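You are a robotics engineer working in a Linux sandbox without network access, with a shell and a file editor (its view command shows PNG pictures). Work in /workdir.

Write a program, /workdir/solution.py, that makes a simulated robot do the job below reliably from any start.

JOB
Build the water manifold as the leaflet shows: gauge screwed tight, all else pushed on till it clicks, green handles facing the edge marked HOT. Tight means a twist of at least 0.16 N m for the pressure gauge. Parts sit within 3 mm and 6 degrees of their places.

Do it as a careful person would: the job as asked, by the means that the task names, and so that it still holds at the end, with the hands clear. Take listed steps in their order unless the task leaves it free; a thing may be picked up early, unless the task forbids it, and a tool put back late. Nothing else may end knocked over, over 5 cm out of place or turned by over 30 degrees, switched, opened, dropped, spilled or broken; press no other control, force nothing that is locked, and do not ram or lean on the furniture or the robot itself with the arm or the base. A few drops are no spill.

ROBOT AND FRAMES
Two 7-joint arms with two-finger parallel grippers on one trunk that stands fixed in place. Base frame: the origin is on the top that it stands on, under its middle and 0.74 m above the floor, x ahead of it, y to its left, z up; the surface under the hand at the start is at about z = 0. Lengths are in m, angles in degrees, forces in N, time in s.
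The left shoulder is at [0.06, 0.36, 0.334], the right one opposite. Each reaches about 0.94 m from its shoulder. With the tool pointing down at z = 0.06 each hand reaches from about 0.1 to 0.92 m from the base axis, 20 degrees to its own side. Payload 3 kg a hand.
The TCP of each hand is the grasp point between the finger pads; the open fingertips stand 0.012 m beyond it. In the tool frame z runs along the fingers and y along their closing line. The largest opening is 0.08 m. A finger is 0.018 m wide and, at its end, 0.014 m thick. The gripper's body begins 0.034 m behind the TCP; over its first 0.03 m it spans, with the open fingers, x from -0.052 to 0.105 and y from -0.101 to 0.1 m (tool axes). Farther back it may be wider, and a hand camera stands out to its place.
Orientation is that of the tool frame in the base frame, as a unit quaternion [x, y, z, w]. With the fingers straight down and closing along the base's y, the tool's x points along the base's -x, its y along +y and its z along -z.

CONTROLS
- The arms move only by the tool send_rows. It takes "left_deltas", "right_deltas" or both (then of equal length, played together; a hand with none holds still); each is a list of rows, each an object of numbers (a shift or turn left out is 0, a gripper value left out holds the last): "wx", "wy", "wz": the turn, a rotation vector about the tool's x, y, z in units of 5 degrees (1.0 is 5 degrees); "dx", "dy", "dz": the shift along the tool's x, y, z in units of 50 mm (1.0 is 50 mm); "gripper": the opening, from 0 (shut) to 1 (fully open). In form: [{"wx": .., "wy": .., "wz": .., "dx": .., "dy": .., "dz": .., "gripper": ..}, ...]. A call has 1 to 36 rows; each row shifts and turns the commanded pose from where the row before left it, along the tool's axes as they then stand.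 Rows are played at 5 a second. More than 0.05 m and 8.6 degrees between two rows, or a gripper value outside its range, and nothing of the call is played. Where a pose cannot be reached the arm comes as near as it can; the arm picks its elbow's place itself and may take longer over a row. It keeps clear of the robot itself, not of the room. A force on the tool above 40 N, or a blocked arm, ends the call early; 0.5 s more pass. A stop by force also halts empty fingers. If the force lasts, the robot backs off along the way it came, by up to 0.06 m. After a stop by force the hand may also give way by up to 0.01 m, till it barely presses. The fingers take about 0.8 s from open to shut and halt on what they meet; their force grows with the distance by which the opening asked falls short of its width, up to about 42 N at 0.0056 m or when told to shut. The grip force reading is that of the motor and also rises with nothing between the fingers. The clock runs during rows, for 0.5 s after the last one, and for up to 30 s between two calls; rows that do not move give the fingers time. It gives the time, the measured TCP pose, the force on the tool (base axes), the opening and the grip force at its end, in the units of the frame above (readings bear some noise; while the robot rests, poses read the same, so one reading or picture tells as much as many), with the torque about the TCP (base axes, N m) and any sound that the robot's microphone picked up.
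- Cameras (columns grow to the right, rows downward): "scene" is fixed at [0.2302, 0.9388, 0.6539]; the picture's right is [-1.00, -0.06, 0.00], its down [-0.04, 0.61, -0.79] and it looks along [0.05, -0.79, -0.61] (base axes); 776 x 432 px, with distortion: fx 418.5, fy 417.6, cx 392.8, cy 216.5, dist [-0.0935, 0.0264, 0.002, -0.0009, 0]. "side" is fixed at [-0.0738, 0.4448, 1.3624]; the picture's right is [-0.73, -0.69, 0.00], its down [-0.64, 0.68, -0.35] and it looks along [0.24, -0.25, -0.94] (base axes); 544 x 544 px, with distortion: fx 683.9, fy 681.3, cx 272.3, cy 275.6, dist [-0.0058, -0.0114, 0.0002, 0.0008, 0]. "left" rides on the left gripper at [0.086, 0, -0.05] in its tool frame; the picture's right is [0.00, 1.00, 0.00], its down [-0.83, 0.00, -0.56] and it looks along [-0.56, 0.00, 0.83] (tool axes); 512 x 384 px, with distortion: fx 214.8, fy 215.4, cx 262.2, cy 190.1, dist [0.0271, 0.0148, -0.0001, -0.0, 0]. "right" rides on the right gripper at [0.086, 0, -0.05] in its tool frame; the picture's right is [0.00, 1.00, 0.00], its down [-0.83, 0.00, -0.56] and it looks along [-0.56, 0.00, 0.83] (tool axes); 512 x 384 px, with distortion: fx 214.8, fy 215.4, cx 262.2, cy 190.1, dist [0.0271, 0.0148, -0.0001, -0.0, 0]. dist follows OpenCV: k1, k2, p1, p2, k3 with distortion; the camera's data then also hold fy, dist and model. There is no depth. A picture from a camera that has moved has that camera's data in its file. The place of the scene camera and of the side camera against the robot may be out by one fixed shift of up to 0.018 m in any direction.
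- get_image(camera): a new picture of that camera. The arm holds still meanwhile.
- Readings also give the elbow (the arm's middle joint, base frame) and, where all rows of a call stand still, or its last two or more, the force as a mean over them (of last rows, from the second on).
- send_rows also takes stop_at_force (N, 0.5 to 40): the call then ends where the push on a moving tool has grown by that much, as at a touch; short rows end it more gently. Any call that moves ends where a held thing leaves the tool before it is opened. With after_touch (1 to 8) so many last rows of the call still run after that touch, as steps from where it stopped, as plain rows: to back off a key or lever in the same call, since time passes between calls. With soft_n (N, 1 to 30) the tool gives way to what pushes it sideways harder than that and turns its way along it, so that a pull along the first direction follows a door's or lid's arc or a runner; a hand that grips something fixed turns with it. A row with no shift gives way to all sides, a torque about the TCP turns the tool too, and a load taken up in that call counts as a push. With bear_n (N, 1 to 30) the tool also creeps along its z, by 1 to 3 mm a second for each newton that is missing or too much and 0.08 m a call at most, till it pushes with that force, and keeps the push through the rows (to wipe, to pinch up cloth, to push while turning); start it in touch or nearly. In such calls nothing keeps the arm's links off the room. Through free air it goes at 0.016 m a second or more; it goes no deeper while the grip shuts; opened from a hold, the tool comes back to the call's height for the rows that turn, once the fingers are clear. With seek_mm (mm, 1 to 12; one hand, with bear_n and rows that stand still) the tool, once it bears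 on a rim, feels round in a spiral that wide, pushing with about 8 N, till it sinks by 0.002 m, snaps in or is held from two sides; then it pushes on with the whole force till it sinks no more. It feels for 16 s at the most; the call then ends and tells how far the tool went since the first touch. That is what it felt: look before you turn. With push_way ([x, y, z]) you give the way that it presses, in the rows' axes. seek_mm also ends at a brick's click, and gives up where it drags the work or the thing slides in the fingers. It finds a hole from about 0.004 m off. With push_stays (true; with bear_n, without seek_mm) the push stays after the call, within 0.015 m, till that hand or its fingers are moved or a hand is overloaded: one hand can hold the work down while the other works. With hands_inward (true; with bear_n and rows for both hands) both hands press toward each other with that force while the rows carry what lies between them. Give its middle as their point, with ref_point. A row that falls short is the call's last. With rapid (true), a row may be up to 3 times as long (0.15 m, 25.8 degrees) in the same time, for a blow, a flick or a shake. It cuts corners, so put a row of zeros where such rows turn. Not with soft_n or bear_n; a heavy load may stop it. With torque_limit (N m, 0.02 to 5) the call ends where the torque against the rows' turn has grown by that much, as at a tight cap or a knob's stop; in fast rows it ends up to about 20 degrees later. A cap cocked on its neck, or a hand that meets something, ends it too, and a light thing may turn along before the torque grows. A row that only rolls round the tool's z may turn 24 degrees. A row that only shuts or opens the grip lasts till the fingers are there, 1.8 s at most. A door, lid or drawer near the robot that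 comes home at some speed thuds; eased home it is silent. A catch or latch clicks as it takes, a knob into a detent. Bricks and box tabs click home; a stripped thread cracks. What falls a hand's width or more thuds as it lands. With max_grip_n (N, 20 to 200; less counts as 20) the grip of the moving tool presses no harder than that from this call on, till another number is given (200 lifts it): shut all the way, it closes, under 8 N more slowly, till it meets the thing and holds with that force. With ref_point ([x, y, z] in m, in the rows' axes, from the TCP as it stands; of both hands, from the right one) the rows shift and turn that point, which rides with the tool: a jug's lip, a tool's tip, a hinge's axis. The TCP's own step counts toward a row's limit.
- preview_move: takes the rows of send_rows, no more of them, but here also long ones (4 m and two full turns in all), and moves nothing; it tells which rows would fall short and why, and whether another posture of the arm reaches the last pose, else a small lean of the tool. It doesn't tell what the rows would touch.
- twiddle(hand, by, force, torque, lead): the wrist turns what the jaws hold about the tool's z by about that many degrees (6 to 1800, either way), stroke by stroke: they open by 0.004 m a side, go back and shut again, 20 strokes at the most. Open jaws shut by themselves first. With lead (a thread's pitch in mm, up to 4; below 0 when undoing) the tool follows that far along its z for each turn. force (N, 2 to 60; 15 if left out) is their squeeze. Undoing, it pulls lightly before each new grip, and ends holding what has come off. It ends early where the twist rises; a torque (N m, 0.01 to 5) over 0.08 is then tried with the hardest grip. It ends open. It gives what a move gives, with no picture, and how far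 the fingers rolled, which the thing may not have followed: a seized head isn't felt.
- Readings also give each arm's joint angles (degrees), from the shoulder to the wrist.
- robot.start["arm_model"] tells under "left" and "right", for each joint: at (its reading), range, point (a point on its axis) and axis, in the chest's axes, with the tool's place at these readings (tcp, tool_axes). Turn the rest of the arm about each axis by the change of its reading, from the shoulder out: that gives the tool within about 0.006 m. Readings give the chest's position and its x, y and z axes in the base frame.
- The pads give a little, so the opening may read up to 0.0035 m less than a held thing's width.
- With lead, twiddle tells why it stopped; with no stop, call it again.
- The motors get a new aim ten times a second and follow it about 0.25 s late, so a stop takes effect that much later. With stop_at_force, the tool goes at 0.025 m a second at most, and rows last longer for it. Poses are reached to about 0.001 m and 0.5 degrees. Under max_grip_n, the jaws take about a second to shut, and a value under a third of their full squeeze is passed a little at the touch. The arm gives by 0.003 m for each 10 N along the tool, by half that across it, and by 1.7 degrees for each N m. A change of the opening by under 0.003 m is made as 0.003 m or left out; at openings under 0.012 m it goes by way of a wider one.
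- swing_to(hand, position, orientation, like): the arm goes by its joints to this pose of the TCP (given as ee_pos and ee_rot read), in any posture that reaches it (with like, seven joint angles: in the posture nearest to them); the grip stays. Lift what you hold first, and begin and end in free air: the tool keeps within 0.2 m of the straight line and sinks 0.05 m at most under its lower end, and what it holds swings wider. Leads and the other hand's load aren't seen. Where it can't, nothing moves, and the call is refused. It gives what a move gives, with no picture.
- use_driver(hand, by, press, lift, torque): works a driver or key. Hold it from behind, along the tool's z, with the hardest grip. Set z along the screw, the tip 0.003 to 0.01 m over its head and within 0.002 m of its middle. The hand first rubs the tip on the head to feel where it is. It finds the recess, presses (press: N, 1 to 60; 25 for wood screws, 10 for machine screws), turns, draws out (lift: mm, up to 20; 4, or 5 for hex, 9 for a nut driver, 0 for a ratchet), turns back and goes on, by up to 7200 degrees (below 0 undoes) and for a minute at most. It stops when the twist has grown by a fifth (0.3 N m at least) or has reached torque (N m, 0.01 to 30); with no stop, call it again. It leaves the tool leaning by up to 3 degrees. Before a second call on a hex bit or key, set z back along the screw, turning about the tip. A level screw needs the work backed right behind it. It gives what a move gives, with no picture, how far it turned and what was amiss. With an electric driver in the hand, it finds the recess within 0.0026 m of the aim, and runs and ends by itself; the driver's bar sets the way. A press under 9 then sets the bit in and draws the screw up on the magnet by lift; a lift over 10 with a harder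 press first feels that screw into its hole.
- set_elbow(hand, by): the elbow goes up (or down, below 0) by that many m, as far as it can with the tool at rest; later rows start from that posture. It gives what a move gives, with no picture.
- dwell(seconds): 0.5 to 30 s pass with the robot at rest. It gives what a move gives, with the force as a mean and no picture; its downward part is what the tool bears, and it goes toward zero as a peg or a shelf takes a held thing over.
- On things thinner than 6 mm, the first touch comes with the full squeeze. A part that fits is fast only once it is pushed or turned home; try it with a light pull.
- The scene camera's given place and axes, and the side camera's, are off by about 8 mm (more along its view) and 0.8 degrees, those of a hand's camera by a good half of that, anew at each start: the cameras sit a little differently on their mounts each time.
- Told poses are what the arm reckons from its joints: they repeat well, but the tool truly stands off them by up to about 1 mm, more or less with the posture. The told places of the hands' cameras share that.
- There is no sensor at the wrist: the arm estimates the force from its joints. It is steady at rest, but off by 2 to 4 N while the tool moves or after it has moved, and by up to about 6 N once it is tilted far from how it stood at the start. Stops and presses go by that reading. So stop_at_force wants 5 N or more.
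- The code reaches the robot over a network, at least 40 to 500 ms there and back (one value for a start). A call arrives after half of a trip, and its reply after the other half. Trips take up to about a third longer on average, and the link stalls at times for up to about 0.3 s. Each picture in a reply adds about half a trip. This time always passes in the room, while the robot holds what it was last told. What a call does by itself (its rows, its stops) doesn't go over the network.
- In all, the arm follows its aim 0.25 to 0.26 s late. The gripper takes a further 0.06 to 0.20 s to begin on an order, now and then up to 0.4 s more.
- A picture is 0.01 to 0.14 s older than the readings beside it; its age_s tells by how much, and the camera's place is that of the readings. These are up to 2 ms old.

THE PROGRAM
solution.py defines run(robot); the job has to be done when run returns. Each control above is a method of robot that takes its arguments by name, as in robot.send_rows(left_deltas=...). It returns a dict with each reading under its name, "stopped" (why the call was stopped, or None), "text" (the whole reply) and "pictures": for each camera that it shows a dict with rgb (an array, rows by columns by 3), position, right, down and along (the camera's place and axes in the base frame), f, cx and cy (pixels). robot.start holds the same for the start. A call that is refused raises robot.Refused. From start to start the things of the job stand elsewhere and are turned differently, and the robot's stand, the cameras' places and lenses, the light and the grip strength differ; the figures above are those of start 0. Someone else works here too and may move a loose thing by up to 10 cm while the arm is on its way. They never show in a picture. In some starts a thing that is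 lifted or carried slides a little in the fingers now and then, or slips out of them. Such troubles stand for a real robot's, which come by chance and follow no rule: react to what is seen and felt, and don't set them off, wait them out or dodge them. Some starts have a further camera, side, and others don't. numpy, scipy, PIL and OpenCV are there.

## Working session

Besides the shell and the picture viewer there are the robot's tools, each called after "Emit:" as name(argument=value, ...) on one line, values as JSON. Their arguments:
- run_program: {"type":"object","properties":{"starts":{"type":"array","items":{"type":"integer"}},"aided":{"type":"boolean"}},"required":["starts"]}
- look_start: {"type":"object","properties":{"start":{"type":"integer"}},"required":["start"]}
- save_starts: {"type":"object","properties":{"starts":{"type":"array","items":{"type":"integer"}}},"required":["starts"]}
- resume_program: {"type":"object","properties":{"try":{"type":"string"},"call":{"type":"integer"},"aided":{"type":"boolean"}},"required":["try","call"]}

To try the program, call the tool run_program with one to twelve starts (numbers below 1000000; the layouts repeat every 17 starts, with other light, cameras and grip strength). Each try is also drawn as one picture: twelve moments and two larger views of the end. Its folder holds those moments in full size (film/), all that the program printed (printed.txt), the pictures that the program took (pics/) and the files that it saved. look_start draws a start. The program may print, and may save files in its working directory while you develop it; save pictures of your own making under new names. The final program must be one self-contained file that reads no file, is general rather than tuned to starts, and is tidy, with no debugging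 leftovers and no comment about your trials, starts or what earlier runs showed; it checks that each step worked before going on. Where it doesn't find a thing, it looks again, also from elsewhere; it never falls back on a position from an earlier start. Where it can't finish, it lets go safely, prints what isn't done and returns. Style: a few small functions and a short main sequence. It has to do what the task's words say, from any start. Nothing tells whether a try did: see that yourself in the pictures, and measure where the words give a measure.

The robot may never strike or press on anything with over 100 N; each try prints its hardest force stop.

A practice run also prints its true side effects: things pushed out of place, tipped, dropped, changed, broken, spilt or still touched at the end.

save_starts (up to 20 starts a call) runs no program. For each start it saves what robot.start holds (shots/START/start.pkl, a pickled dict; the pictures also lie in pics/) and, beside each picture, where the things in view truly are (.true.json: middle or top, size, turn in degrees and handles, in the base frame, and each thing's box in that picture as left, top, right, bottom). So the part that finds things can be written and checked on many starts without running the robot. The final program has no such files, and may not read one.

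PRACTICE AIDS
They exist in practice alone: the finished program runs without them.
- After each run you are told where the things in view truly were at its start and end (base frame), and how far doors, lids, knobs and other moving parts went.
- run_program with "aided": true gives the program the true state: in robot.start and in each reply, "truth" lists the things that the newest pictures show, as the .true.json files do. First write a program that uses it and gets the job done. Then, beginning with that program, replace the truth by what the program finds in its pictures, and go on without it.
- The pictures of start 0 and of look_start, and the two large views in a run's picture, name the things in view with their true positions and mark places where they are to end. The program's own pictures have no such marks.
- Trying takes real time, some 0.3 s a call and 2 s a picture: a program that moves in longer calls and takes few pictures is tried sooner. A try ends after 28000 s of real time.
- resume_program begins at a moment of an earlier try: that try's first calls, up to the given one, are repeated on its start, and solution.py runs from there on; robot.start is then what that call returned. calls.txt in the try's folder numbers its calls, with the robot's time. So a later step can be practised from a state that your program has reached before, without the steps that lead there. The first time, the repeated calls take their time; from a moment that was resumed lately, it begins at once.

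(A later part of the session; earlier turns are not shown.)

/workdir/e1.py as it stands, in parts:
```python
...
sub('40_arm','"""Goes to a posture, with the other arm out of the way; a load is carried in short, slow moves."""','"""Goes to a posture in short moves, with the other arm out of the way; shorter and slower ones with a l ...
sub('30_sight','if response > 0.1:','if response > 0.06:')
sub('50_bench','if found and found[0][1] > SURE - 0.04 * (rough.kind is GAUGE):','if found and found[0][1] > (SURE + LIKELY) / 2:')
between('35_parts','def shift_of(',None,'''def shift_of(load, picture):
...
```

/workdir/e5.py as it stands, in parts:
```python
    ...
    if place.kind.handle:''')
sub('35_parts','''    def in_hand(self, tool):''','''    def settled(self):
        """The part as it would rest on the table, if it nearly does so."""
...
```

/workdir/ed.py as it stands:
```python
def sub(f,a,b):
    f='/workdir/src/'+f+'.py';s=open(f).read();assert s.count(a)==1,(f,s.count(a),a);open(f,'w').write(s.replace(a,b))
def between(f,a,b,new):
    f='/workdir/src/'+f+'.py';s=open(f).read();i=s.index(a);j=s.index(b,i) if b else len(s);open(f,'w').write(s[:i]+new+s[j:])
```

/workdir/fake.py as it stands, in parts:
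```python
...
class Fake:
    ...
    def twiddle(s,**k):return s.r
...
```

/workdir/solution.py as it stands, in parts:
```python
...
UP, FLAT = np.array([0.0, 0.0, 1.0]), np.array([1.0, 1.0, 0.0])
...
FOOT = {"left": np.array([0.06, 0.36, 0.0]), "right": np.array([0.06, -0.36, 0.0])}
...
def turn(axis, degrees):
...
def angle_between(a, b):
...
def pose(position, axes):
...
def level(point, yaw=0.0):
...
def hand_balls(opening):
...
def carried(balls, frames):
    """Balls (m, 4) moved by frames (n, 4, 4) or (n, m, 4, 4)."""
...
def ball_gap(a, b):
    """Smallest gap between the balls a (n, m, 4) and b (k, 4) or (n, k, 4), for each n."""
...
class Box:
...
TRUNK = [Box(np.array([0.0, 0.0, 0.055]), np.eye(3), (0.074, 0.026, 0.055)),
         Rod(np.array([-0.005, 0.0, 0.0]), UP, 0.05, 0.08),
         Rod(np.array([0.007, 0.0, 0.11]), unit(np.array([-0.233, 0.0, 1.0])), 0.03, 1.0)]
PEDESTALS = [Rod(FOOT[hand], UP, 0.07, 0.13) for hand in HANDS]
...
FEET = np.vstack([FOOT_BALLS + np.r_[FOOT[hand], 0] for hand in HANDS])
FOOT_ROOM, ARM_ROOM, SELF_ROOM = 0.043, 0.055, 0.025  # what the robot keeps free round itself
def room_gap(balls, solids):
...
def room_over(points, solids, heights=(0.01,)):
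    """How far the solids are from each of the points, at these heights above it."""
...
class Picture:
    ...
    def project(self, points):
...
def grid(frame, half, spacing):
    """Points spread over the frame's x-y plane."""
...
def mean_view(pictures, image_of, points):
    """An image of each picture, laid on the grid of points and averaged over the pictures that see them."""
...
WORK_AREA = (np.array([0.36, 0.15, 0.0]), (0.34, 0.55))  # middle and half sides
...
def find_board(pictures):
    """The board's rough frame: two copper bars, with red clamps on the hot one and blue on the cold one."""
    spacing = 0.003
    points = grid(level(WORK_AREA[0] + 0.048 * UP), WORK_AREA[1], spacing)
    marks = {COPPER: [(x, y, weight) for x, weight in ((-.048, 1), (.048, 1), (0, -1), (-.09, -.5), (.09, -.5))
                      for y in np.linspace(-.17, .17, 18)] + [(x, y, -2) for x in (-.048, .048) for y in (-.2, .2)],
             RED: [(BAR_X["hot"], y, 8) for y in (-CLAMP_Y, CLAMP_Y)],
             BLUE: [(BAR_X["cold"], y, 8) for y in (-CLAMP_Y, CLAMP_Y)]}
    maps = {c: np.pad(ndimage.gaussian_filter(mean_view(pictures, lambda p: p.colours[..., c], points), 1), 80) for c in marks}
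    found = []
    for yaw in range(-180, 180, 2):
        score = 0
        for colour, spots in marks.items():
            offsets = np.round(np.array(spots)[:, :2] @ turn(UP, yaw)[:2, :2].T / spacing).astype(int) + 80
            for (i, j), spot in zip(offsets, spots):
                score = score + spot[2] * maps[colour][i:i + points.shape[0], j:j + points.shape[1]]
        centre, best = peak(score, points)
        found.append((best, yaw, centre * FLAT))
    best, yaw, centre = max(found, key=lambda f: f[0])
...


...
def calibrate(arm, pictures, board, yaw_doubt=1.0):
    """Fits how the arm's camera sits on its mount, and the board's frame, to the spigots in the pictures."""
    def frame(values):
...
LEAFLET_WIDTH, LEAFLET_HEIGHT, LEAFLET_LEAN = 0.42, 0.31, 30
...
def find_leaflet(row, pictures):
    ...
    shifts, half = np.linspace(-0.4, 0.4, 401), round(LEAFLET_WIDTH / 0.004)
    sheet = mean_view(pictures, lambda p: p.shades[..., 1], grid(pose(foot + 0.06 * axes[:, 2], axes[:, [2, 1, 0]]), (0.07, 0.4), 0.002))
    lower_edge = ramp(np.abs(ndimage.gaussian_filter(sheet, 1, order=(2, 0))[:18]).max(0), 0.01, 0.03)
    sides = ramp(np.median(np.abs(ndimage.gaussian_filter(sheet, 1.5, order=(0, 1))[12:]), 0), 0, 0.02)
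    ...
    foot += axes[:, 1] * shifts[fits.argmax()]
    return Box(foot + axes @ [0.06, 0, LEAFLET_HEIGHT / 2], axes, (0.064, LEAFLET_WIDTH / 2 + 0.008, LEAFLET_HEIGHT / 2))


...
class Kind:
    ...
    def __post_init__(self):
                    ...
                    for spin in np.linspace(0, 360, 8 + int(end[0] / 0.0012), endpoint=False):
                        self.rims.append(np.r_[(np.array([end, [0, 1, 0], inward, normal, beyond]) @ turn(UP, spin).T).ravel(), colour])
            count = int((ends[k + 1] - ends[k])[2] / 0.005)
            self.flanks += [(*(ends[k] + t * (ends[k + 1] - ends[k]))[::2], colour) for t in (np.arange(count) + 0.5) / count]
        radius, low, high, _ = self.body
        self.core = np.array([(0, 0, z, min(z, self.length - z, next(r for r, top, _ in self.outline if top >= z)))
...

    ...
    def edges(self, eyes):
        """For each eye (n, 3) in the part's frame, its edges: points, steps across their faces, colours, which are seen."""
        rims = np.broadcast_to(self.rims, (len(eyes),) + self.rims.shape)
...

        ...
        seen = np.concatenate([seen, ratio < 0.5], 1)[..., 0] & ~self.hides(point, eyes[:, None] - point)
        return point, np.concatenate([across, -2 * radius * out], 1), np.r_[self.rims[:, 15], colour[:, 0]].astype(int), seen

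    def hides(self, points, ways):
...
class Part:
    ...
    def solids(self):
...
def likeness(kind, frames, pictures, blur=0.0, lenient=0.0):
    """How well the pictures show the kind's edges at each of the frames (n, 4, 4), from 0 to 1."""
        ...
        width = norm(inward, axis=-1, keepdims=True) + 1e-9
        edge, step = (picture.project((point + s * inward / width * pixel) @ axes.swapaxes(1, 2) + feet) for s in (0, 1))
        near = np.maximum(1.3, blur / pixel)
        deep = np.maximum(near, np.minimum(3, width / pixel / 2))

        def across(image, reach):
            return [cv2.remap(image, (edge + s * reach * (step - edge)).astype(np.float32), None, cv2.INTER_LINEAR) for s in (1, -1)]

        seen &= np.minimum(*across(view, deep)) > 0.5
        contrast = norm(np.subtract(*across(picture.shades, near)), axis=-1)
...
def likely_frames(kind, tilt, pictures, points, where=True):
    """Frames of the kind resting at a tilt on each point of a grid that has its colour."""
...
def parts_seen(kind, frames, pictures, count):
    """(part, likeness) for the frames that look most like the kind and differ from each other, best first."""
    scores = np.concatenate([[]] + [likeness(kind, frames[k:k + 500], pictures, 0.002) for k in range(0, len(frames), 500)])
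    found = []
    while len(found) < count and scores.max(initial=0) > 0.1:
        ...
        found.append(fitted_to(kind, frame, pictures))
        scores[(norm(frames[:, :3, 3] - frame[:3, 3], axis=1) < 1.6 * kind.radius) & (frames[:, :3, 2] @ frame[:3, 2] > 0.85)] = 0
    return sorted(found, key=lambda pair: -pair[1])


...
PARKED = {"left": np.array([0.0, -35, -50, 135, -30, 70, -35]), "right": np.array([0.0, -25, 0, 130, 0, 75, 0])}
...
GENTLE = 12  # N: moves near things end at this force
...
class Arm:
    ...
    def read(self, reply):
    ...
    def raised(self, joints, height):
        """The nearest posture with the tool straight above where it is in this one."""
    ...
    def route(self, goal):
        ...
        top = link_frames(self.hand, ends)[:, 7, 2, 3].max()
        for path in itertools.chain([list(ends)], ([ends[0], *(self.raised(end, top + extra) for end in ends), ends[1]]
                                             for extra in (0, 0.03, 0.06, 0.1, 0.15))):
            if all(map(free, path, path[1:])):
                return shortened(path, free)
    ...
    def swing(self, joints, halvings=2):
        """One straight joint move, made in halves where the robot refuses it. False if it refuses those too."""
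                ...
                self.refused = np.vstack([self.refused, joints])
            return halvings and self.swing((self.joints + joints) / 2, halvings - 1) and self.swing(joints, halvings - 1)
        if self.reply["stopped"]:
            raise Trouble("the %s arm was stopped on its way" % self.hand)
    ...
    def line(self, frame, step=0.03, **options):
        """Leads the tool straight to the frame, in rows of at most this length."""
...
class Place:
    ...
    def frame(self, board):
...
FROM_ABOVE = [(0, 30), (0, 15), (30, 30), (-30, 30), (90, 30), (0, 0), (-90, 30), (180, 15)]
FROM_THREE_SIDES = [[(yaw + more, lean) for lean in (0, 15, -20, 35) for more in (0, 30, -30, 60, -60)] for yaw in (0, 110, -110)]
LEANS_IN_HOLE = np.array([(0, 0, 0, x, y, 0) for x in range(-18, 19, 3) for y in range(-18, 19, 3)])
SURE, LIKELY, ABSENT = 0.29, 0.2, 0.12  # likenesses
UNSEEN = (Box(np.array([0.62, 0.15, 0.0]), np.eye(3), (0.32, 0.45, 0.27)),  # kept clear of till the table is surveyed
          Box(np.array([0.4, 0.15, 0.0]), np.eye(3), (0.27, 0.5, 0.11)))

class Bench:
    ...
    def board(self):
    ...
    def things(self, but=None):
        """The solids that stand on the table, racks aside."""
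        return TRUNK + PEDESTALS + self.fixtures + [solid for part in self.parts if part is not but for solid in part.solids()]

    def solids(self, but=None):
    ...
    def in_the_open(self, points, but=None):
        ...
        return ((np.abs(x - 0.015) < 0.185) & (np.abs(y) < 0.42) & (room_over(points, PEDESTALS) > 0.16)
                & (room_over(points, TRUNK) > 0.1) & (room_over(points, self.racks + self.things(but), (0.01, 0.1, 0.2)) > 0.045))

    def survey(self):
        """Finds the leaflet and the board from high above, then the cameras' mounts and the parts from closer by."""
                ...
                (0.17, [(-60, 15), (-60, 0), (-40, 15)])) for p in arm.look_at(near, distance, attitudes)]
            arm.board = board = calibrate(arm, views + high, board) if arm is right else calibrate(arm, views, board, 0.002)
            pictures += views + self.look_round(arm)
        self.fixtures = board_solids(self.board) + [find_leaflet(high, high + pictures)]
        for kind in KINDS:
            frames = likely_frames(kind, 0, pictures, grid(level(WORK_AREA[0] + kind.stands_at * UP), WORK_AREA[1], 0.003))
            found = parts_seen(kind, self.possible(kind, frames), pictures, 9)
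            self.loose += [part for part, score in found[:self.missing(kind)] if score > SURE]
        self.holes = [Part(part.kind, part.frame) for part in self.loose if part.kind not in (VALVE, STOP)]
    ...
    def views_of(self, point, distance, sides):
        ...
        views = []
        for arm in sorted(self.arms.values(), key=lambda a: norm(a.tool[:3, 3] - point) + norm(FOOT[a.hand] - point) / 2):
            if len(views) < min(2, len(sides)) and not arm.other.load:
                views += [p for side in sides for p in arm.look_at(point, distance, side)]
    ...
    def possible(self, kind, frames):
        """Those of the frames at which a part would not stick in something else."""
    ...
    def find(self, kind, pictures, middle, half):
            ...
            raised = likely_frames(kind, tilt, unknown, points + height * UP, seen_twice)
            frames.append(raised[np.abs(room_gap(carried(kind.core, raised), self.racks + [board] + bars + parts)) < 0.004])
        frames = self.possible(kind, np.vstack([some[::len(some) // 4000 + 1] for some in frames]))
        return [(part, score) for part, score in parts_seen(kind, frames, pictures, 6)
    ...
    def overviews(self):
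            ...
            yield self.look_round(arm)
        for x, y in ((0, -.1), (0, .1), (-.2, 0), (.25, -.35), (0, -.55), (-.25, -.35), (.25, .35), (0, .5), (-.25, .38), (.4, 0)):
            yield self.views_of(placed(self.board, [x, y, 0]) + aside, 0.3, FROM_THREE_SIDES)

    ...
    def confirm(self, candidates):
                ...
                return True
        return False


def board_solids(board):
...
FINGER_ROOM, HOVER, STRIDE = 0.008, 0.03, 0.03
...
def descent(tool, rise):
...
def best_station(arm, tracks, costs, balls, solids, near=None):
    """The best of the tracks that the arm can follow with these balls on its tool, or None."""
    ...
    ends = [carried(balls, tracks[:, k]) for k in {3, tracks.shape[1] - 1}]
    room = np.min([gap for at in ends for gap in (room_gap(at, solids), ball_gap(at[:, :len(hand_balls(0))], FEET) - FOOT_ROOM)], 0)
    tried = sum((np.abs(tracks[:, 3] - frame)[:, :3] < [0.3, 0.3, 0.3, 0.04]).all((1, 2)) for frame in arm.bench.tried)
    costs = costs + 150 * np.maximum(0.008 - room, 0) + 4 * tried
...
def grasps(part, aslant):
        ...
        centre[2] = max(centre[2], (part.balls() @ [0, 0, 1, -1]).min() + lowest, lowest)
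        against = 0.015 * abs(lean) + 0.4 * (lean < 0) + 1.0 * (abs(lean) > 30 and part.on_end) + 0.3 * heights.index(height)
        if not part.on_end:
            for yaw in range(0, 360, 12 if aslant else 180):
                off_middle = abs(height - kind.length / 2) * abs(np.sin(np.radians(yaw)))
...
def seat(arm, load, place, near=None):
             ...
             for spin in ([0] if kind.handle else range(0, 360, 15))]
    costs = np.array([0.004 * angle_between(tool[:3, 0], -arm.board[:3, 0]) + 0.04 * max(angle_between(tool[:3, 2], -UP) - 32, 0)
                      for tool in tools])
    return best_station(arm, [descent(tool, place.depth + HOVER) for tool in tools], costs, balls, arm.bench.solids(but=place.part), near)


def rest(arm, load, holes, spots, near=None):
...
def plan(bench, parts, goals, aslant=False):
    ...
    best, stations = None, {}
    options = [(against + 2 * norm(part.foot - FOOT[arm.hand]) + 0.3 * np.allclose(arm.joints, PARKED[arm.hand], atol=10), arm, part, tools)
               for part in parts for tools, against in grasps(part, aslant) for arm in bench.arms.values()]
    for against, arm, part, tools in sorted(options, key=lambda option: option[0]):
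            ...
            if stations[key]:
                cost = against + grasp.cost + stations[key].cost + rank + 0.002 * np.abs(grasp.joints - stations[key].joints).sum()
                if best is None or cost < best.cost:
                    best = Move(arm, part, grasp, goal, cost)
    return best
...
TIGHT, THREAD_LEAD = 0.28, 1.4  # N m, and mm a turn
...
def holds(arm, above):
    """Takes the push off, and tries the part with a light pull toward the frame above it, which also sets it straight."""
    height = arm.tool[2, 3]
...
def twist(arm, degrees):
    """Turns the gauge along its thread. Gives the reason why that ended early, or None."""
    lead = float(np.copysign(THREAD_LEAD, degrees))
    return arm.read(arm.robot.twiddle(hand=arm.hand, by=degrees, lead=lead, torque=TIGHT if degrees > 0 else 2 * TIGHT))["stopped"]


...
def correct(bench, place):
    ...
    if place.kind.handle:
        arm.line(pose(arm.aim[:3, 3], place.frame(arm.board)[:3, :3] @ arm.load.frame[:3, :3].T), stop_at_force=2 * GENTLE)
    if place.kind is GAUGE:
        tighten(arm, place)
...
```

```bash
cd /workdir && cat > e20.py <<'EOF'
from ed import *
sub('30_sight','''    maps = {c: np.pad(ndimage.gaussian_filter(mean_view(pictures, lambda p: p.colours[..., c], points), 1), 80) for c in marks}
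''','''    maps = {c: np.pad(ndimage.gaussian_filter(mean_view(pictures, lambda p: p.colours[..., c], points), 1), 80)
            for c in marks}
''')
sub('30_sight','''    sheet = mean_view(pictures, lambda p: p.shades[..., 1], grid(pose(foot + 0.06 * axes[:, 2], axes[:, [2, 1, 0]]), (0.07, 0.4), 0.002))
''','''    strip = grid(pose(foot + 0.06 * axes[:, 2], axes[:, [2, 1, 0]]), (0.07, 0.4), 0.002)
    sheet = mean_view(pictures, lambda p: p.shades[..., 1], strip)
''')
sub('30_sight','''    return Box(foot + axes @ [0.06, 0, LEAFLET_HEIGHT / 2], axes, (0.064, LEAFLET_WIDTH / 2 + 0.008, LEAFLET_HEIGHT / 2))
''','''    centre = foot + axes @ [0.06, 0, LEAFLET_HEIGHT / 2]
    return Box(centre, axes, (0.064, LEAFLET_WIDTH / 2 + 0.008, LEAFLET_HEIGHT / 2))
''')
sub('35_parts','''                        self.rims.append(np.r_[(np.array([end, [0, 1, 0], inward, normal, beyond]) @ turn(UP, spin).T).ravel(), colour])
''','''                        vectors = np.array([end, [0, 1, 0], inward, normal, beyond]) @ turn(UP, spin).T
                        self.rims.append(np.r_[vectors.ravel(), colour])
''')
sub('35_parts','''            self.flanks += [(*(ends[k] + t * (ends[k + 1] - ends[k]))[::2], colour) for t in (np.arange(count) + 0.5) / count]
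''','''            self.flanks += [(*(ends[k] + t * way)[::2], colour) for t in (np.arange(count) + 0.5) / count]
''')
sub('35_parts','''"""For each eye (n, 3) in the part's frame, its edges: points, steps across their faces, colours, which are seen."""''',
 '''"""Its edges for each eye (n, 3) in its frame: points, steps across their faces, colours, which are seen."""''')
sub('35_parts','''        return point, np.concatenate([across, -2 * radius * out], 1), np.r_[self.rims[:, 15], colour[:, 0]].astype(int), seen
''','''        colours = np.r_[self.rims[:, 15], colour[:, 0]].astype(int)
        return point, np.concatenate([across, -2 * radius * out], 1), colours, seen
''')
sub('35_parts','''        edge, step = (picture.project((point + s * inward / width * pixel) @ axes.swapaxes(1, 2) + feet) for s in (0, 1))
''','''        edge, step = (picture.project((point + s * inward / width * pixel) @ axes.swapaxes(1, 2) + feet)
                      for s in (0, 1))
''')
sub('35_parts','''            return [cv2.remap(image, (edge + s * reach * (step - edge)).astype(np.float32), None, cv2.INTER_LINEAR) for s in (1, -1)]
''','''            return [cv2.remap(image, (edge + s * reach * (step - edge)).astype(np.float32), None, cv2.INTER_LINEAR)
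                    for s in (1, -1)]
''')
sub('35_parts','''    scores = np.concatenate([[]] + [likeness(kind, frames[k:k + 500], pictures, 0.002) for k in range(0, len(frames), 500)])
''','''    batches = [frames[k:k + 500] for k in range(0, len(frames), 500)]
    scores = np.concatenate([[]] + [likeness(kind, batch, pictures, 0.002) for batch in batches])
''')
sub('35_parts','''        scores[(norm(frames[:, :3, 3] - frame[:3, 3], axis=1) < 1.6 * kind.radius) & (frames[:, :3, 2] @ frame[:3, 2] > 0.85)] = 0
''','''        close = norm(frames[:, :3, 3] - frame[:3, 3], axis=1) < 1.6 * kind.radius
        scores[close & (frames[:, :3, 2] @ frame[:3, 2] > 0.85)] = 0
''')
sub('40_arm','''            return halvings and self.swing((self.joints + joints) / 2, halvings - 1) and self.swing(joints, halvings - 1)
''','''                return False
            return self.swing((self.joints + joints) / 2, halvings - 1) and self.swing(joints, halvings - 1)
''')
sub('40_arm','''        for path in itertools.chain([list(ends)], ([ends[0], *(self.raised(end, top + extra) for end in ends), ends[1]]
                                             for extra in (0, 0.03, 0.06, 0.1, 0.15))):
''','''        arches = ([ends[0], *(self.raised(end, top + extra) for end in ends), ends[1]]
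                  for extra in (0, 0.03, 0.06, 0.1, 0.15))
        for path in itertools.chain([list(ends)], arches):
''')
sub('50_bench','''FROM_THREE_SIDES = [[(yaw + more, lean) for lean in (0, 15, -20, 35) for more in (0, 30, -30, 60, -60)] for yaw in (0, 110, -110)]
''','''FROM_THREE_SIDES = [[(yaw + more, lean) for lean in (0, 15, -20, 35) for more in (0, 30, -30, 60, -60)]
                    for yaw in (0, 110, -110)]
ROUND_THE_BOARD = [(0, -.1), (0, .1), (-.2, 0), (.25, -.35), (0, -.55), (-.25, -.35), (.25, .35), (0, .5), (-.25, .38),
                   (.4, 0)]
''')
sub('50_bench','''        for x, y in ((0, -.1), (0, .1), (-.2, 0), (.25, -.35), (0, -.55), (-.25, -.35), (.25, .35), (0, .5), (-.25, .38), (.4, 0)):
''','''        for x, y in ROUND_THE_BOARD:
''')
sub('50_bench','''        return TRUNK + PEDESTALS + self.fixtures + [solid for part in self.parts if part is not but for solid in part.solids()]
''','''        parts = [solid for part in self.parts if part is not but for solid in part.solids()]
        return TRUNK + PEDESTALS + self.fixtures + parts
''')
sub('50_bench','''                & (room_over(points, TRUNK) > 0.1) & (room_over(points, self.racks + self.things(but), (0.01, 0.1, 0.2)) > 0.045))
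''','''                & (room_over(points, TRUNK) > 0.1)
                & (room_over(points, self.racks + self.things(but), (0.01, 0.1, 0.2)) > 0.045))
''')
sub('50_bench','''            arm.board = board = calibrate(arm, views + high, board) if arm is right else calibrate(arm, views, board, 0.002)
''','''            board = calibrate(arm, views + high, board) if arm is right else calibrate(arm, views, board, 0.002)
            arm.board = board
''')
sub('50_bench','''            frames = likely_frames(kind, 0, pictures, grid(level(WORK_AREA[0] + kind.stands_at * UP), WORK_AREA[1], 0.003))
            found = parts_seen(kind, self.possible(kind, frames), pictures, 9)
''','''            points = grid(level(WORK_AREA[0] + kind.stands_at * UP), WORK_AREA[1], 0.003)
            found = parts_seen(kind, self.possible(kind, likely_frames(kind, 0, pictures, points)), pictures, 9)
''')
sub('50_bench','''        for arm in sorted(self.arms.values(), key=lambda a: norm(a.tool[:3, 3] - point) + norm(FOOT[a.hand] - point) / 2):
''','''        away = {arm: norm(arm.tool[:3, 3] - point) + norm(FOOT[arm.hand] - point) / 2 for arm in self.arms.values()}
        for arm in sorted(away, key=away.get):
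''')
sub('50_bench','''            frames.append(raised[np.abs(room_gap(carried(kind.core, raised), self.racks + [board] + bars + parts)) < 0.004])
''','''            gap = room_gap(carried(kind.core, raised), self.racks + [board] + bars + parts)
            frames.append(raised[np.abs(gap) < 0.004])
''')
sub('60_plan','''    room = np.min([gap for at in ends for gap in (room_gap(at, solids), ball_gap(at[:, :len(hand_balls(0))], FEET) - FOOT_ROOM)], 0)
''','''    room = np.min([room_gap(at, solids) for at in ends]
                  + [ball_gap(at[:, :len(hand_balls(0))], FEET) - FOOT_ROOM for at in ends], 0)
''')
sub('60_plan','''        against = 0.015 * abs(lean) + 0.4 * (lean < 0) + 1.0 * (abs(lean) > 30 and part.on_end) + 0.3 * heights.index(height)
''','''        against = 0.015 * abs(lean) + 0.4 * (lean < 0) + 1.0 * (abs(lean) > 30 and part.on_end)
        against += 0.3 * heights.index(height)
''')
sub('60_plan','''    costs = np.array([0.004 * angle_between(tool[:3, 0], -arm.board[:3, 0]) + 0.04 * max(angle_between(tool[:3, 2], -UP) - 32, 0)
                      for tool in tools])
    return best_station(arm, [descent(tool, place.depth + HOVER) for tool in tools], costs, balls, arm.bench.solids(but=place.part), near)
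''','''    costs = np.array([0.004 * angle_between(tool[:3, 0], -arm.board[:3, 0])
                      + 0.04 * max(angle_between(tool[:3, 2], -UP) - 32, 0) for tool in tools])
    tracks = [descent(tool, place.depth + HOVER) for tool in tools]
    return best_station(arm, tracks, costs, balls, arm.bench.solids(but=place.part), near)
''')
sub('60_plan','''    options = [(against + 2 * norm(part.foot - FOOT[arm.hand]) + 0.3 * np.allclose(arm.joints, PARKED[arm.hand], atol=10), arm, part, tools)
''','''    idle = {arm: np.allclose(arm.joints, PARKED[arm.hand], atol=10) for arm in bench.arms.values()}
    options = [(against + 2 * norm(part.foot - FOOT[arm.hand]) + 0.3 * idle[arm], arm, part, tools)
''')
sub('60_plan','''                cost = against + grasp.cost + stations[key].cost + rank + 0.002 * np.abs(grasp.joints - stations[key].joints).sum()
''','''                cost = against + grasp.cost + stations[key].cost + rank
                cost += 0.002 * np.abs(grasp.joints - stations[key].joints).sum()
''')
sub('70_work','''"""Takes the push off, and tries the part with a light pull toward the frame above it, which also sets it straight."""''',
'''"""Takes the push off and tries the part with a light pull toward the frame above it, which sets it straight."""''')
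sub('70_work','''    lead = float(np.copysign(THREAD_LEAD, degrees))
    return arm.read(arm.robot.twiddle(hand=arm.hand, by=degrees, lead=lead, torque=TIGHT if degrees > 0 else 2 * TIGHT))["stopped"]
''','''    lead, torque = (THREAD_LEAD, TIGHT) if degrees > 0 else (-THREAD_LEAD, 2 * TIGHT)
    return arm.read(arm.robot.twiddle(hand=arm.hand, by=degrees, lead=lead, torque=torque))["stopped"]
''')
sub('70_work','''        arm.line(pose(arm.aim[:3, 3], place.frame(arm.board)[:3, :3] @ arm.load.frame[:3, :3].T), stop_at_force=2 * GENTLE)
''','''        axes = place.frame(arm.board)[:3, :3] @ arm.load.frame[:3, :3].T
        arm.line(pose(arm.aim[:3, 3], axes), stop_at_force=2 * GENTLE)
''')
EOF
python e20.py && python mkfinal.py && awk 'length>120' solution.py; python - <<'EOF'
import importlib.util, glob, numpy as np
def load(text,name):
    ns={'__name__':name}
    import sys,types
    m=types.ModuleType(name); sys.modules[name]=m; exec(text,m.__dict__); return m
a=load(open('/workdir/solution.py').read(),'a')
b=load("".join(open(f).read() for f in sorted(glob.glob('/workdir/src_v9/[0-8]*.py'))),'b')
for x,y in zip(a.KINDS,b.KINDS): print(x.name, np.allclose(x.rims,y.rims), np.allclose(x.flanks,y.flanks))
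EOF
sed -n 1,40p solution.py; grep -n -B3 -A2 '^# ------' solution.py | head -80
```

```text
unknown []
unused top ['run']
unused attrs []
lines 1794 max width 120 over 130: 0
gauge True True
valve True True
arrestor True True
blue stub True True
red stub True True
end stop True True
"""Builds the water manifold of the leaflet with two arms and their hand cameras."""
import copy
import itertools
from contextlib import suppress
from dataclasses import dataclass
from functools import partial

import cv2
import numpy as np
from numpy.linalg import inv as inverse, norm
from scipy import ndimage
from scipy.optimize import least_squares
from scipy.spatial.transform import Rotation as Rot


class Trouble(Exception):
    """A step did not work; it may be tried again."""


class NoWay(Trouble):
    """An arm cannot get to a posture."""


# ---------------------------------------------------------------- kinematics

UP, FLAT = np.array([0.0, 0.0, 1.0]), np.array([1.0, 1.0, 0.0])
SIX_WAYS = np.vstack([np.eye(3), -np.eye(3)])
HANDS = ("right", "left")
MIRROR = {"left": -1, "right": 1}
FOOT = {"left": np.array([0.06, 0.36, 0.0]), "right": np.array([0.06, -0.36, 0.0])}
JOINT_RANGE = np.array([[-164, 164], [-99, 99], [-164, 164], [6, 174], [-164, 164], [-33, 179], [-209, 119]])
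LINKS = [(0, .334, 0), (0, 0, -90), (0, .316, 90), (.0825, 0, 90), (-.0825, .384, -90), (0, 0, 90), (.088, 0, 90)]
TOOL_LENGTH = 0.207


def unit(v):
    return v / norm(v, axis=-1, keepdims=True)


def dot(a, b):
21-    """An arm cannot get to a posture."""
22-
23-
24:# ---------------------------------------------------------------- kinematics
25-
26-UP, FLAT = np.array([0.0, 0.0, 1.0]), np.array([1.0, 1.0, 0.0])
--
128-    return np.nan_to_num(np.minimum(joints - JOINT_RANGE[:, 0], JOINT_RANGE[:, 1] - joints).min(-1), nan=-99)
129-
130-
131:# ---------------------------------------------------------------- clearance
132-
133-# The robot as balls (x, y, z, radius): its foot, and per link in that link's frame.
--
239-    return room_gap(np.concatenate([spots, np.zeros_like(spots[..., :1])], -1), solids)
240-
241-
242:# ---------------------------------------------------------------- pictures
243-
244-WHITE, DARK, COPPER, BRASS, GREEN, RED, BLUE, COLOURED = range(8)
--
368-    return points[np.unravel_index(values.argmax(), values.shape)], values.max()
369-
370-
371:# ---------------------------------------------------------------- the board
372-
373-# The board's frame lies under its middle; its -x points to the edge marked HOT. Ports count from 1.
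--
459-    return frame(values)
460-
461-
462:# ---------------------------------------------------------------- the leaflet's stand
463-
464-LEAFLET_WIDTH, LEAFLET_HEIGHT, LEAFLET_LEAN = 0.42, 0.31, 30
--
504-    return Box(centre, axes, (0.064, LEAFLET_WIDTH / 2 + 0.008, LEAFLET_HEIGHT / 2))
505-
506-
507:# ---------------------------------------------------------------- the parts
508-
509-@dataclass(eq=False)
--
792-    return frames[best] if slide.flat[best] > 0.003 or abs(swing.flat[best]) > 3 else None
793-
794-
795:# ---------------------------------------------------------------- moving an arm
796-
797-PARKED = {"left": np.array([0.0, -35, -50, 135, -30, 70, -35]), "right": np.array([0.0, -25, 0, 130, 0, 75, 0])}
--
1005-    return short
1006-
1007-
1008:# ---------------------------------------------------------------- the bench
1009-
1010-@dataclass(eq=False)
--
1230-    return solids
1231-
1232-
1233:# ---------------------------------------------------------------- planning a move
1234-
1235-FINGER_ROOM, HOVER, STRIDE = 0.008, 0.03, 0.03
--
1468-    return plan(bench, parts, goals) or plan(bench, [part for part in parts if not part.on_end], goals, aslant=True)
1469-
1470-
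1471:# ---------------------------------------------------------------- handling the parts
1472-
1473-PUSH = 31  # N: what a push fit is pressed with
--
1713-    put_down(arm)
1714-
1715-
1716:# ---------------------------------------------------------------- the job
1717-
1718-def make_ready(bench, parts, seats):
```

Emit:
run_program(starts=[100,101,102,103])

```text
start 100: the program ran to its end; ended at 1237 s after 690 calls; force stops 0; side effects: none; picture: runs/036_start100/film.png
truly, at the start (base frame, m): copper hammer arrestor middle [0.235, -0.195, 0.053], turned -98.0 degrees; green-handled valve middle [0.164, 0.002, 0.03], turned -85.0 degrees; red pipe stub middle [0.23, 0.58, 0.05], turned -90.0 degrees; brass end stop middle [0.17, 0.349, 0.015], turned -100.0 degrees; green-handled valve middle [0.223, -0.103, 0.03], turned -98.0 degrees; red pipe stub middle [0.285, 0.53, 0.05], turned -90.0 degrees; green-handled valve middle [0.265, -0.049, 0.03], turned -78.0 degrees; red pipe stub middle [0.34, 0.58, 0.05], turned -90.0 degrees; brass end stop middle [0.416, 0.477, 0.015], turned -66.0 degrees; copper hammer arrestor middle [0.3, -0.195, 0.053], turned -98.0 degrees; green-handled valve middle [0.172, -0.052, 0.03], turned -79.0 degrees; blue pipe stub middle [0.23, 0.53, 0.05], turned -90.0 degrees; green-handled valve middle [0.326, -0.072, 0.03], turned -95.0 degrees; blue pipe stub middle [0.285, 0.58, 0.05], turned -90.0 degrees; green-handled valve middle [0.369, -0.122, 0.03], turned -102.0 degrees; blue pipe stub middle [0.34, 0.53, 0.05], turned -90.0 degrees
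truly, at the end (base frame, m): copper hammer arrestor middle [0.267, 0.335, 0.113], turned -113.0 degrees; green-handled valve middle [0.261, 0.277, 0.09], turned -88.0 degrees; red pipe stub middle [0.267, 0.103, 0.15], turned -135.0 degrees; brass end stop middle [0.267, 0.219, 0.075], turned 84.0 degrees; green-handled valve middle [0.261, 0.103, 0.09], turned -91.0 degrees; red pipe stub middle [0.268, 0.161, 0.15], turned -120.0 degrees; green-handled valve middle [0.357, 0.161, 0.09], turned -89.0 degrees; red pipe stub middle [0.268, 0.277, 0.15], turned -131.0 degrees; brass end stop middle [0.363, 0.103, 0.075], turned -36.0 degrees; copper hammer arrestor middle [0.363, 0.335, 0.113], turned -98.0 degrees; green-handled valve middle [0.261, 0.161, 0.09], turned -90.0 degrees; blue pipe stub middle [0.363, 0.161, 0.15], turned -135.0 degrees; green-handled valve middle [0.357, 0.219, 0.09], turned -91.0 degrees; blue pipe stub middle [0.363, 0.219, 0.15], turned -150.0 degrees; green-handled valve middle [0.357, 0.277, 0.09], turned -90.0 degrees; blue pipe stub middle [0.364, 0.277, 0.15], turned -151.0 degrees
Not done: nothing

start 101: the program ran to its end; ended at 823 s after 346 calls; force stops 0; side effects: none; picture: runs/036_start101/film.png
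truly, at the start (base frame, m): copper hammer arrestor middle [0.235, -0.195, 0.053], turned -98.0 degrees; green-handled valve middle [0.166, -0.006, 0.03], turned -98.0 degrees; red pipe stub middle [0.23, 0.58, 0.05], turned -90.0 degrees; brass end stop middle [0.169, 0.353, 0.015], turned -99.0 degrees; green-handled valve middle [0.149, -0.087, 0.03], turned -96.0 degrees; red pipe stub middle [0.285, 0.53, 0.05], turned -90.0 degrees; green-handled valve middle [0.218, -0.074, 0.03], turned -109.0 degrees; red pipe stub middle [0.34, 0.58, 0.05], turned -90.0 degrees; brass end stop middle [0.275, 0.45, 0.015], turned -48.0 degrees; copper hammer arrestor middle [0.3, -0.195, 0.053], turned -98.0 degrees; green-handled valve middle [0.286, -0.083, 0.03], turned -114.0 degrees; blue pipe stub middle [0.23, 0.53, 0.05], turned -90.0 degrees; green-handled valve middle [0.404, -0.054, 0.03], turned -94.0 degrees; blue pipe stub middle [0.285, 0.58, 0.05], turned -90.0 degrees; green-handled valve middle [0.401, -0.118, 0.03], turned -73.0 degrees; blue pipe stub middle [0.34, 0.53, 0.05], turned -90.0 degrees
truly, at the end (base frame, m): copper hammer arrestor middle [0.235, -0.195, 0.053], turned -98.0 degrees; green-handled valve middle [0.166, -0.006, 0.03], turned -98.0 degrees; red pipe stub middle [0.23, 0.58, 0.05], turned -90.0 degrees; brass end stop middle [0.194, 0.439, 0.015], turned -139.0 degrees; green-handled valve middle [0.149, -0.087, 0.03], turned -96.0 degrees; red pipe stub middle [0.285, 0.53, 0.05], turned -90.0 degrees; green-handled valve middle [0.218, -0.074, 0.03], turned -109.0 degrees; brass end stop middle [0.267, 0.045, 0.075], turned 177.0 degrees; copper hammer arrestor middle [0.3, -0.195, 0.053], turned -98.0 degrees; green-handled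 valve middle [0.286, -0.083, 0.03], turned -114.0 degrees; blue pipe stub middle [0.23, 0.53, 0.05], turned -90.0 degrees; green-handled valve middle [0.404, -0.054, 0.03], turned -94.0 degrees; blue pipe stub middle [0.285, 0.58, 0.05], turned -90.0 degrees; green-handled valve middle [0.401, -0.118, 0.03], turned -73.0 degrees; blue pipe stub middle [0.34, 0.53, 0.05], turned -90.0 degrees; brass end stop middle [0.363, 0.103, 0.075], turned -1.0 degrees
Setback: the red stub does not go into its rack
Setback: the left hand met something
Setback: the left hand met something
Setback: the left hand met something
Setback: the left hand met something
Not done: end stop on hot port 3, valve on cold port 2, valve on cold port 3, valve on cold port 4, valve on hot port 2, valve on hot port 4, valve on hot port 5, arrestor on cold port 1, arrestor on hot port 1, blue stub on cold port 2, blue stub on cold port 3, blue stub on cold port 4, red stub on hot port 2, red stub on hot port 4, red stub on hot port 5

start 102: the program ran to its end; ended at 1226 s after 715 calls; force stops 0; side effects: none; picture: runs/036_start102/film.png
truly, at the start (base frame, m): copper hammer arrestor middle [0.235, -0.195, 0.053], turned -98.0 degrees; green-handled valve middle [0.144, -0.061, 0.03], turned -78.0 degrees; red pipe stub middle [0.23, 0.58, 0.05], turned -90.0 degrees; brass end stop middle [0.167, 0.455, 0.015], turned -112.0 degrees; green-handled valve middle [0.167, -0.128, 0.03], turned -65.0 degrees; red pipe stub middle [0.285, 0.53, 0.05], turned -90.0 degrees; green-handled valve middle [0.234, -0.092, 0.03], turned -103.0 degrees; red pipe stub middle [0.34, 0.58, 0.05], turned -90.0 degrees; brass end stop middle [0.266, 0.434, 0.015], turned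 -106.0 degrees; copper hammer arrestor middle [0.3, -0.195, 0.053], turned -98.0 degrees; green-handled valve middle [0.294, -0.106, 0.03], turned -69.0 degrees; blue pipe stub middle [0.23, 0.53, 0.05], turned -90.0 degrees; green-handled valve middle [0.302, -0.047, 0.03], turned -84.0 degrees; blue pipe stub middle [0.285, 0.58, 0.05], turned -90.0 degrees; green-handled valve middle [0.368, -0.067, 0.03], turned -73.0 degrees; blue pipe stub middle [0.34, 0.53, 0.05], turned -90.0 degrees
truly, at the end (base frame, m): copper hammer arrestor middle [0.267, 0.335, 0.113], turned -113.0 degrees; green-handled valve middle [0.357, 0.277, 0.09], turned -90.0 degrees; red pipe stub middle [0.268, 0.103, 0.15], turned -135.0 degrees; brass end stop middle [0.267, 0.219, 0.075], turned 79.0 degrees; green-handled valve middle [0.262, 0.103, 0.09], turned -91.0 degrees; red pipe stub middle [0.268, 0.161, 0.15], turned -120.0 degrees; green-handled valve middle [0.357, 0.161, 0.09], turned -91.0 degrees; red pipe stub middle [0.268, 0.277, 0.15], turned -110.0 degrees; brass end stop middle [0.267, 0.045, 0.075], turned 134.0 degrees; copper hammer arrestor middle [0.363, 0.335, 0.113], turned -98.0 degrees; green-handled valve middle [0.261, 0.277, 0.09], turned -91.0 degrees; blue pipe stub middle [0.363, 0.161, 0.15], turned -135.0 degrees; green-handled valve middle [0.261, 0.161, 0.09], turned -93.0 degrees; blue pipe stub middle [0.364, 0.219, 0.15], turned -150.0 degrees; green-handled valve middle [0.358, 0.219, 0.09], turned -92.0 degrees; blue pipe stub middle [0.364, 0.277, 0.15], turned -151.0 degrees
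Setback: the arrestor is not where it was
Not done: nothing

start 103: the program ran to its end; ended at 1026 s after 614 calls; force stops 0; side effects: none; picture: runs/036_start103/film.png
truly, at the start (base frame, m): copper hammer arrestor middle [0.235, -0.195, 0.053], turned -98.0 degrees; green-handled valve middle [0.132, -0.027, 0.03], turned -58.0 degrees; red pipe stub middle [0.23, 0.58, 0.05], turned -90.0 degrees; brass end stop middle [0.244, 0.461, 0.015], turned -90.0 degrees; green-handled valve middle [0.105, -0.108, 0.03], turned -62.0 degrees; red pipe stub middle [0.285, 0.53, 0.05], turned -90.0 degrees; green-handled valve middle [0.231, -0.053, 0.03], turned -95.0 degrees; red pipe stub middle [0.34, 0.58, 0.05], turned -90.0 degrees; brass end stop middle [0.303, 0.458, 0.015], turned -65.0 degrees; copper hammer arrestor middle [0.3, -0.195, 0.053], turned -98.0 degrees; green-handled valve middle [0.297, -0.062, 0.03], turned -70.0 degrees; blue pipe stub middle [0.23, 0.53, 0.05], turned -90.0 degrees; green-handled valve middle [0.477, -0.054, 0.03], turned -62.0 degrees; blue pipe stub middle [0.285, 0.58, 0.05], turned -90.0 degrees; green-handled valve middle [0.408, -0.115, 0.03], turned -72.0 degrees; blue pipe stub middle [0.34, 0.53, 0.05], turned -90.0 degrees
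truly, at the end (base frame, m): copper hammer arrestor middle [0.267, 0.335, 0.113], turned -113.0 degrees; green-handled valve middle [0.261, 0.277, 0.09], turned -90.0 degrees; red pipe stub middle [0.268, 0.103, 0.15], turned -135.0 degrees; brass end stop middle [0.267, 0.045, 0.075], turned 135.0 degrees; green-handled valve middle [0.261, 0.103, 0.09], turned -92.0 degrees; red pipe stub middle [0.268, 0.161, 0.15], turned -120.0 degrees; green-handled valve middle [0.262, 0.161, 0.09], turned -91.0 degrees; red pipe stub middle [0.268, 0.277, 0.15], turned -120.0 degrees; brass end stop middle [0.267, 0.219, 0.075], turned 70.0 degrees; copper hammer arrestor middle [0.363, 0.335, 0.113], turned -99.0 degrees; green-handled valve middle [0.358, 0.219, 0.09], turned -89.0 degrees; blue pipe stub middle [0.364, 0.161, 0.15], turned -135.0 degrees; green-handled valve middle [0.357, 0.161, 0.09], turned -89.0 degrees; blue pipe stub middle [0.364, 0.219, 0.15], turned -151.0 degrees; green-handled valve middle [0.358, 0.277, 0.09], turned -92.0 degrees; blue pipe stub middle [0.364, 0.276, 0.15], turned -151.0 degrees
Not done: nothing
```

View /workdir/runs/036_start101/film.png

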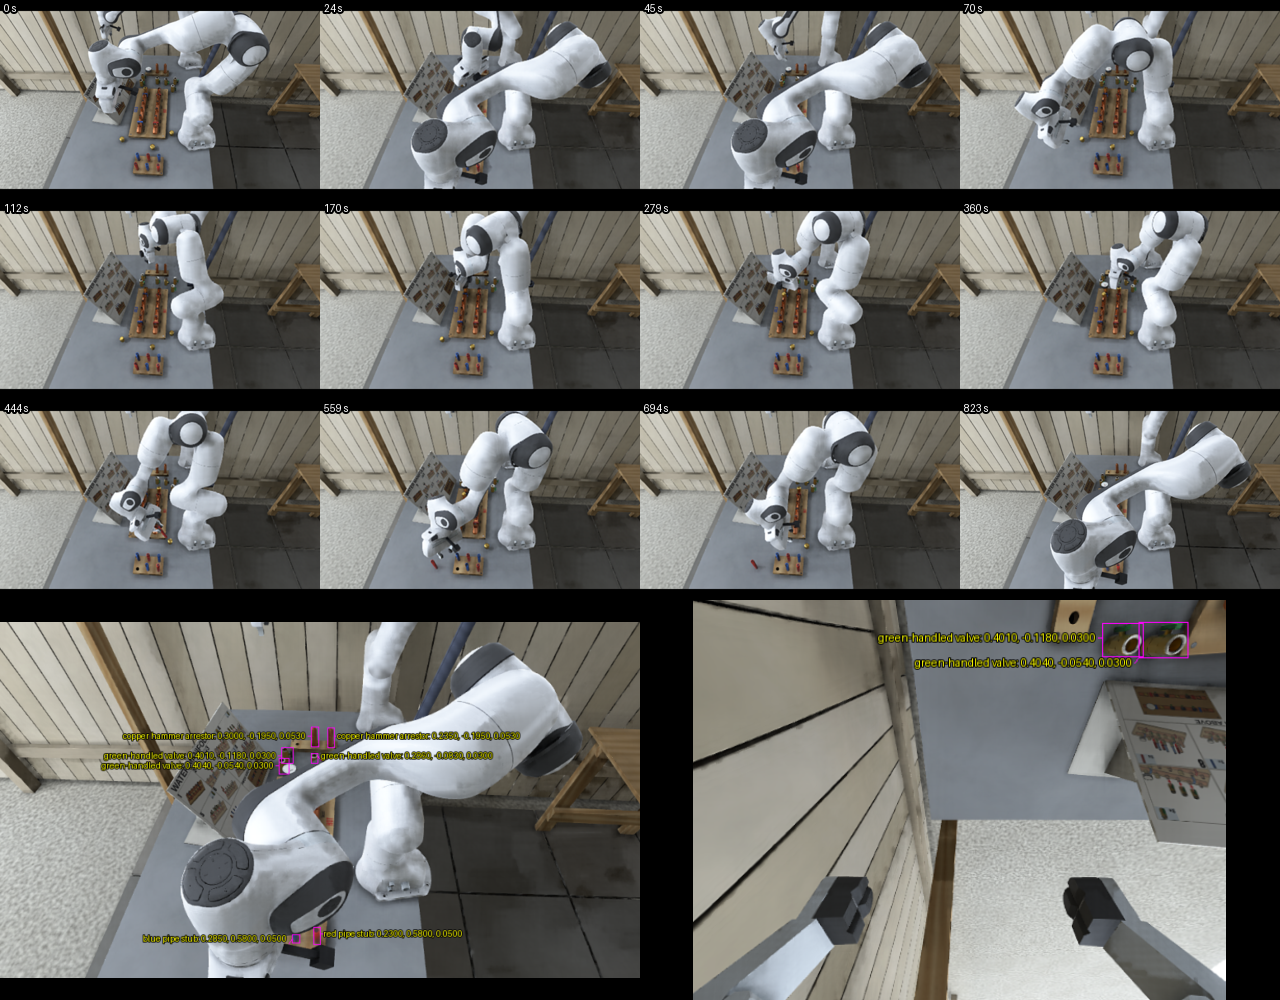

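```bash
cd /workdir && ls runs/036_start101; head -3 runs/036_start101/calls.txt | cut -c1-300; sed -n '170,346p' runs/036_start101/calls.txt | cut -c1-160 | grep -v swing_to | head -120
```

```text
calls.txt
film
film.png
pics
printed.txt
solution.py
1 1.7 s swing_to
2 3.4 s swing_to
3 4.6 s swing_to
171 410.4 s get_image
172 413.4 s send_rows
173 416.4 s send_rows
174 417.3 s send_rows
175 419.9 s send_rows
176 420.1 s get_image
179 422.6 s get_image
192 445.4 s get_image
194 447.4 s get_image
195 450.3 s send_rows
196 453.4 s send_rows
197 454.2 s send_rows
198 457.0 s send_rows
199 457.1 s get_image
206 465.9 s get_image
209 479.1 s get_image
210 482.0 s send_rows
211 485.1 s send_rows
212 485.9 s send_rows
213 488.6 s send_rows
214 488.7 s get_image
217 493.2 s get_image
223 500.3 s get_image
224 502.4 s send_rows
225 504.0 s send_rows
226 521.2 s send_rows
227 523.9 s send_rows
231 527.8 s get_image
234 530.6 s get_image
235 533.5 s send_rows
236 535.5 s send_rows
237 536.6 s send_rows
238 540.0 s send_rows
239 540.2 s get_image
240 541.8 s send_rows
244 548.9 s get_image
245 549.9 s send_rows
246 551.9 s send_rows
247 554.5 s send_rows
252 562.0 s get_image
255 566.6 s get_image
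259 574.3 s get_image
264 612.1 s get_image
267 616.7 s get_image
271 623.2 s get_image
272 630.8 s send_rows
277 639.0 s get_image
278 640.0 s send_rows
279 642.0 s send_rows
280 644.6 s send_rows
284 651.0 s get_image
287 655.5 s get_image
291 661.8 s get_image
293 694.6 s get_image
296 699.2 s get_image
300 705.9 s get_image
301 713.9 s send_rows
307 722.9 s get_image
308 723.9 s send_rows
309 725.8 s send_rows
310 728.5 s send_rows
315 735.9 s get_image
318 740.5 s get_image
321 745.4 s get_image
323 778.2 s get_image
326 782.8 s get_image
330 789.4 s get_image
331 797.0 s send_rows
338 807.0 s get_image
339 808.0 s send_rows
340 810.0 s send_rows
341 812.7 s send_rows
```

```bash
cd /workdir && cat mont.py; ls runs/036_start101/pics/*.png | tail -32 | xargs -n1 basename | tr '\n' ' '; cat lg.sh
```

```text
import sys,cv2,numpy as np
out=sys.argv[1]; cols=int(sys.argv[2]); sc=float(sys.argv[3]); fs=sys.argv[4:]
ims=[cv2.imread(f) for f in fs]
ims=[cv2.resize(i,None,fx=sc,fy=sc,interpolation=cv2.INTER_AREA if sc<1 else cv2.INTER_CUBIC) for i in ims]
h=max(i.shape[0] for i in ims); w=max(i.shape[1] for i in ims)
rows=(len(ims)+cols-1)//cols
M=np.zeros((rows*h,cols*w,3),np.uint8)
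for k,(i,f) in enumerate(zip(ims,fs)):
    r,c=divmod(k,cols); M[r*h:r*h+i.shape[0],c*w:c*w+i.shape[1]]=i
    cv2.putText(M,f[-28:],(c*w+3,r*h+12),0,0.4,(0,255,255),1)
cv2.imwrite(out,M)
223_left.png 228_left.png 235_left.png 239_left.png 244_left.png 247_left.png 253_left.png 262_left.png 266_left.png 271_left.png 276_left.png 285_left.png 288_left.png 292_left.png 298_left.png 301_left.png 305_left.png 311_left.png 319_left.png 322_left.png 326_left.png 329_left.png 332_left.png 336_left.png 343_left.png 352_left.png 355_left.png 358_left.png 361_left.png 364_left.png 368_left.png 376_left.png #!/bin/bash
# compact log view: lg.sh run [pattern]
grep -v " pic " runs/$1/log.txt | sed -e "s/'the \(left\|right\) tool went since the first touch//" -e 's/stopped in row [0-9]* (\(left\|right\) hand)://' -e "s/'stop_at_force'/saf/" -e 's/  */ /g' -e "s/'stops so far[^']*'//" | grep -E "${2:-.}" | cut -c1-${3:-200}
```

```bash
cd /workdir && P=runs/036_start101/pics; python mont.py v/m.png 3 0.8 $P/228_left.png $P/235_left.png $P/247_left.png $P/253_left.png $P/266_left.png $P/276_left.png $P/305_left.png $P/336_left.png $P/368_left.png
```

```text
(no output)
```

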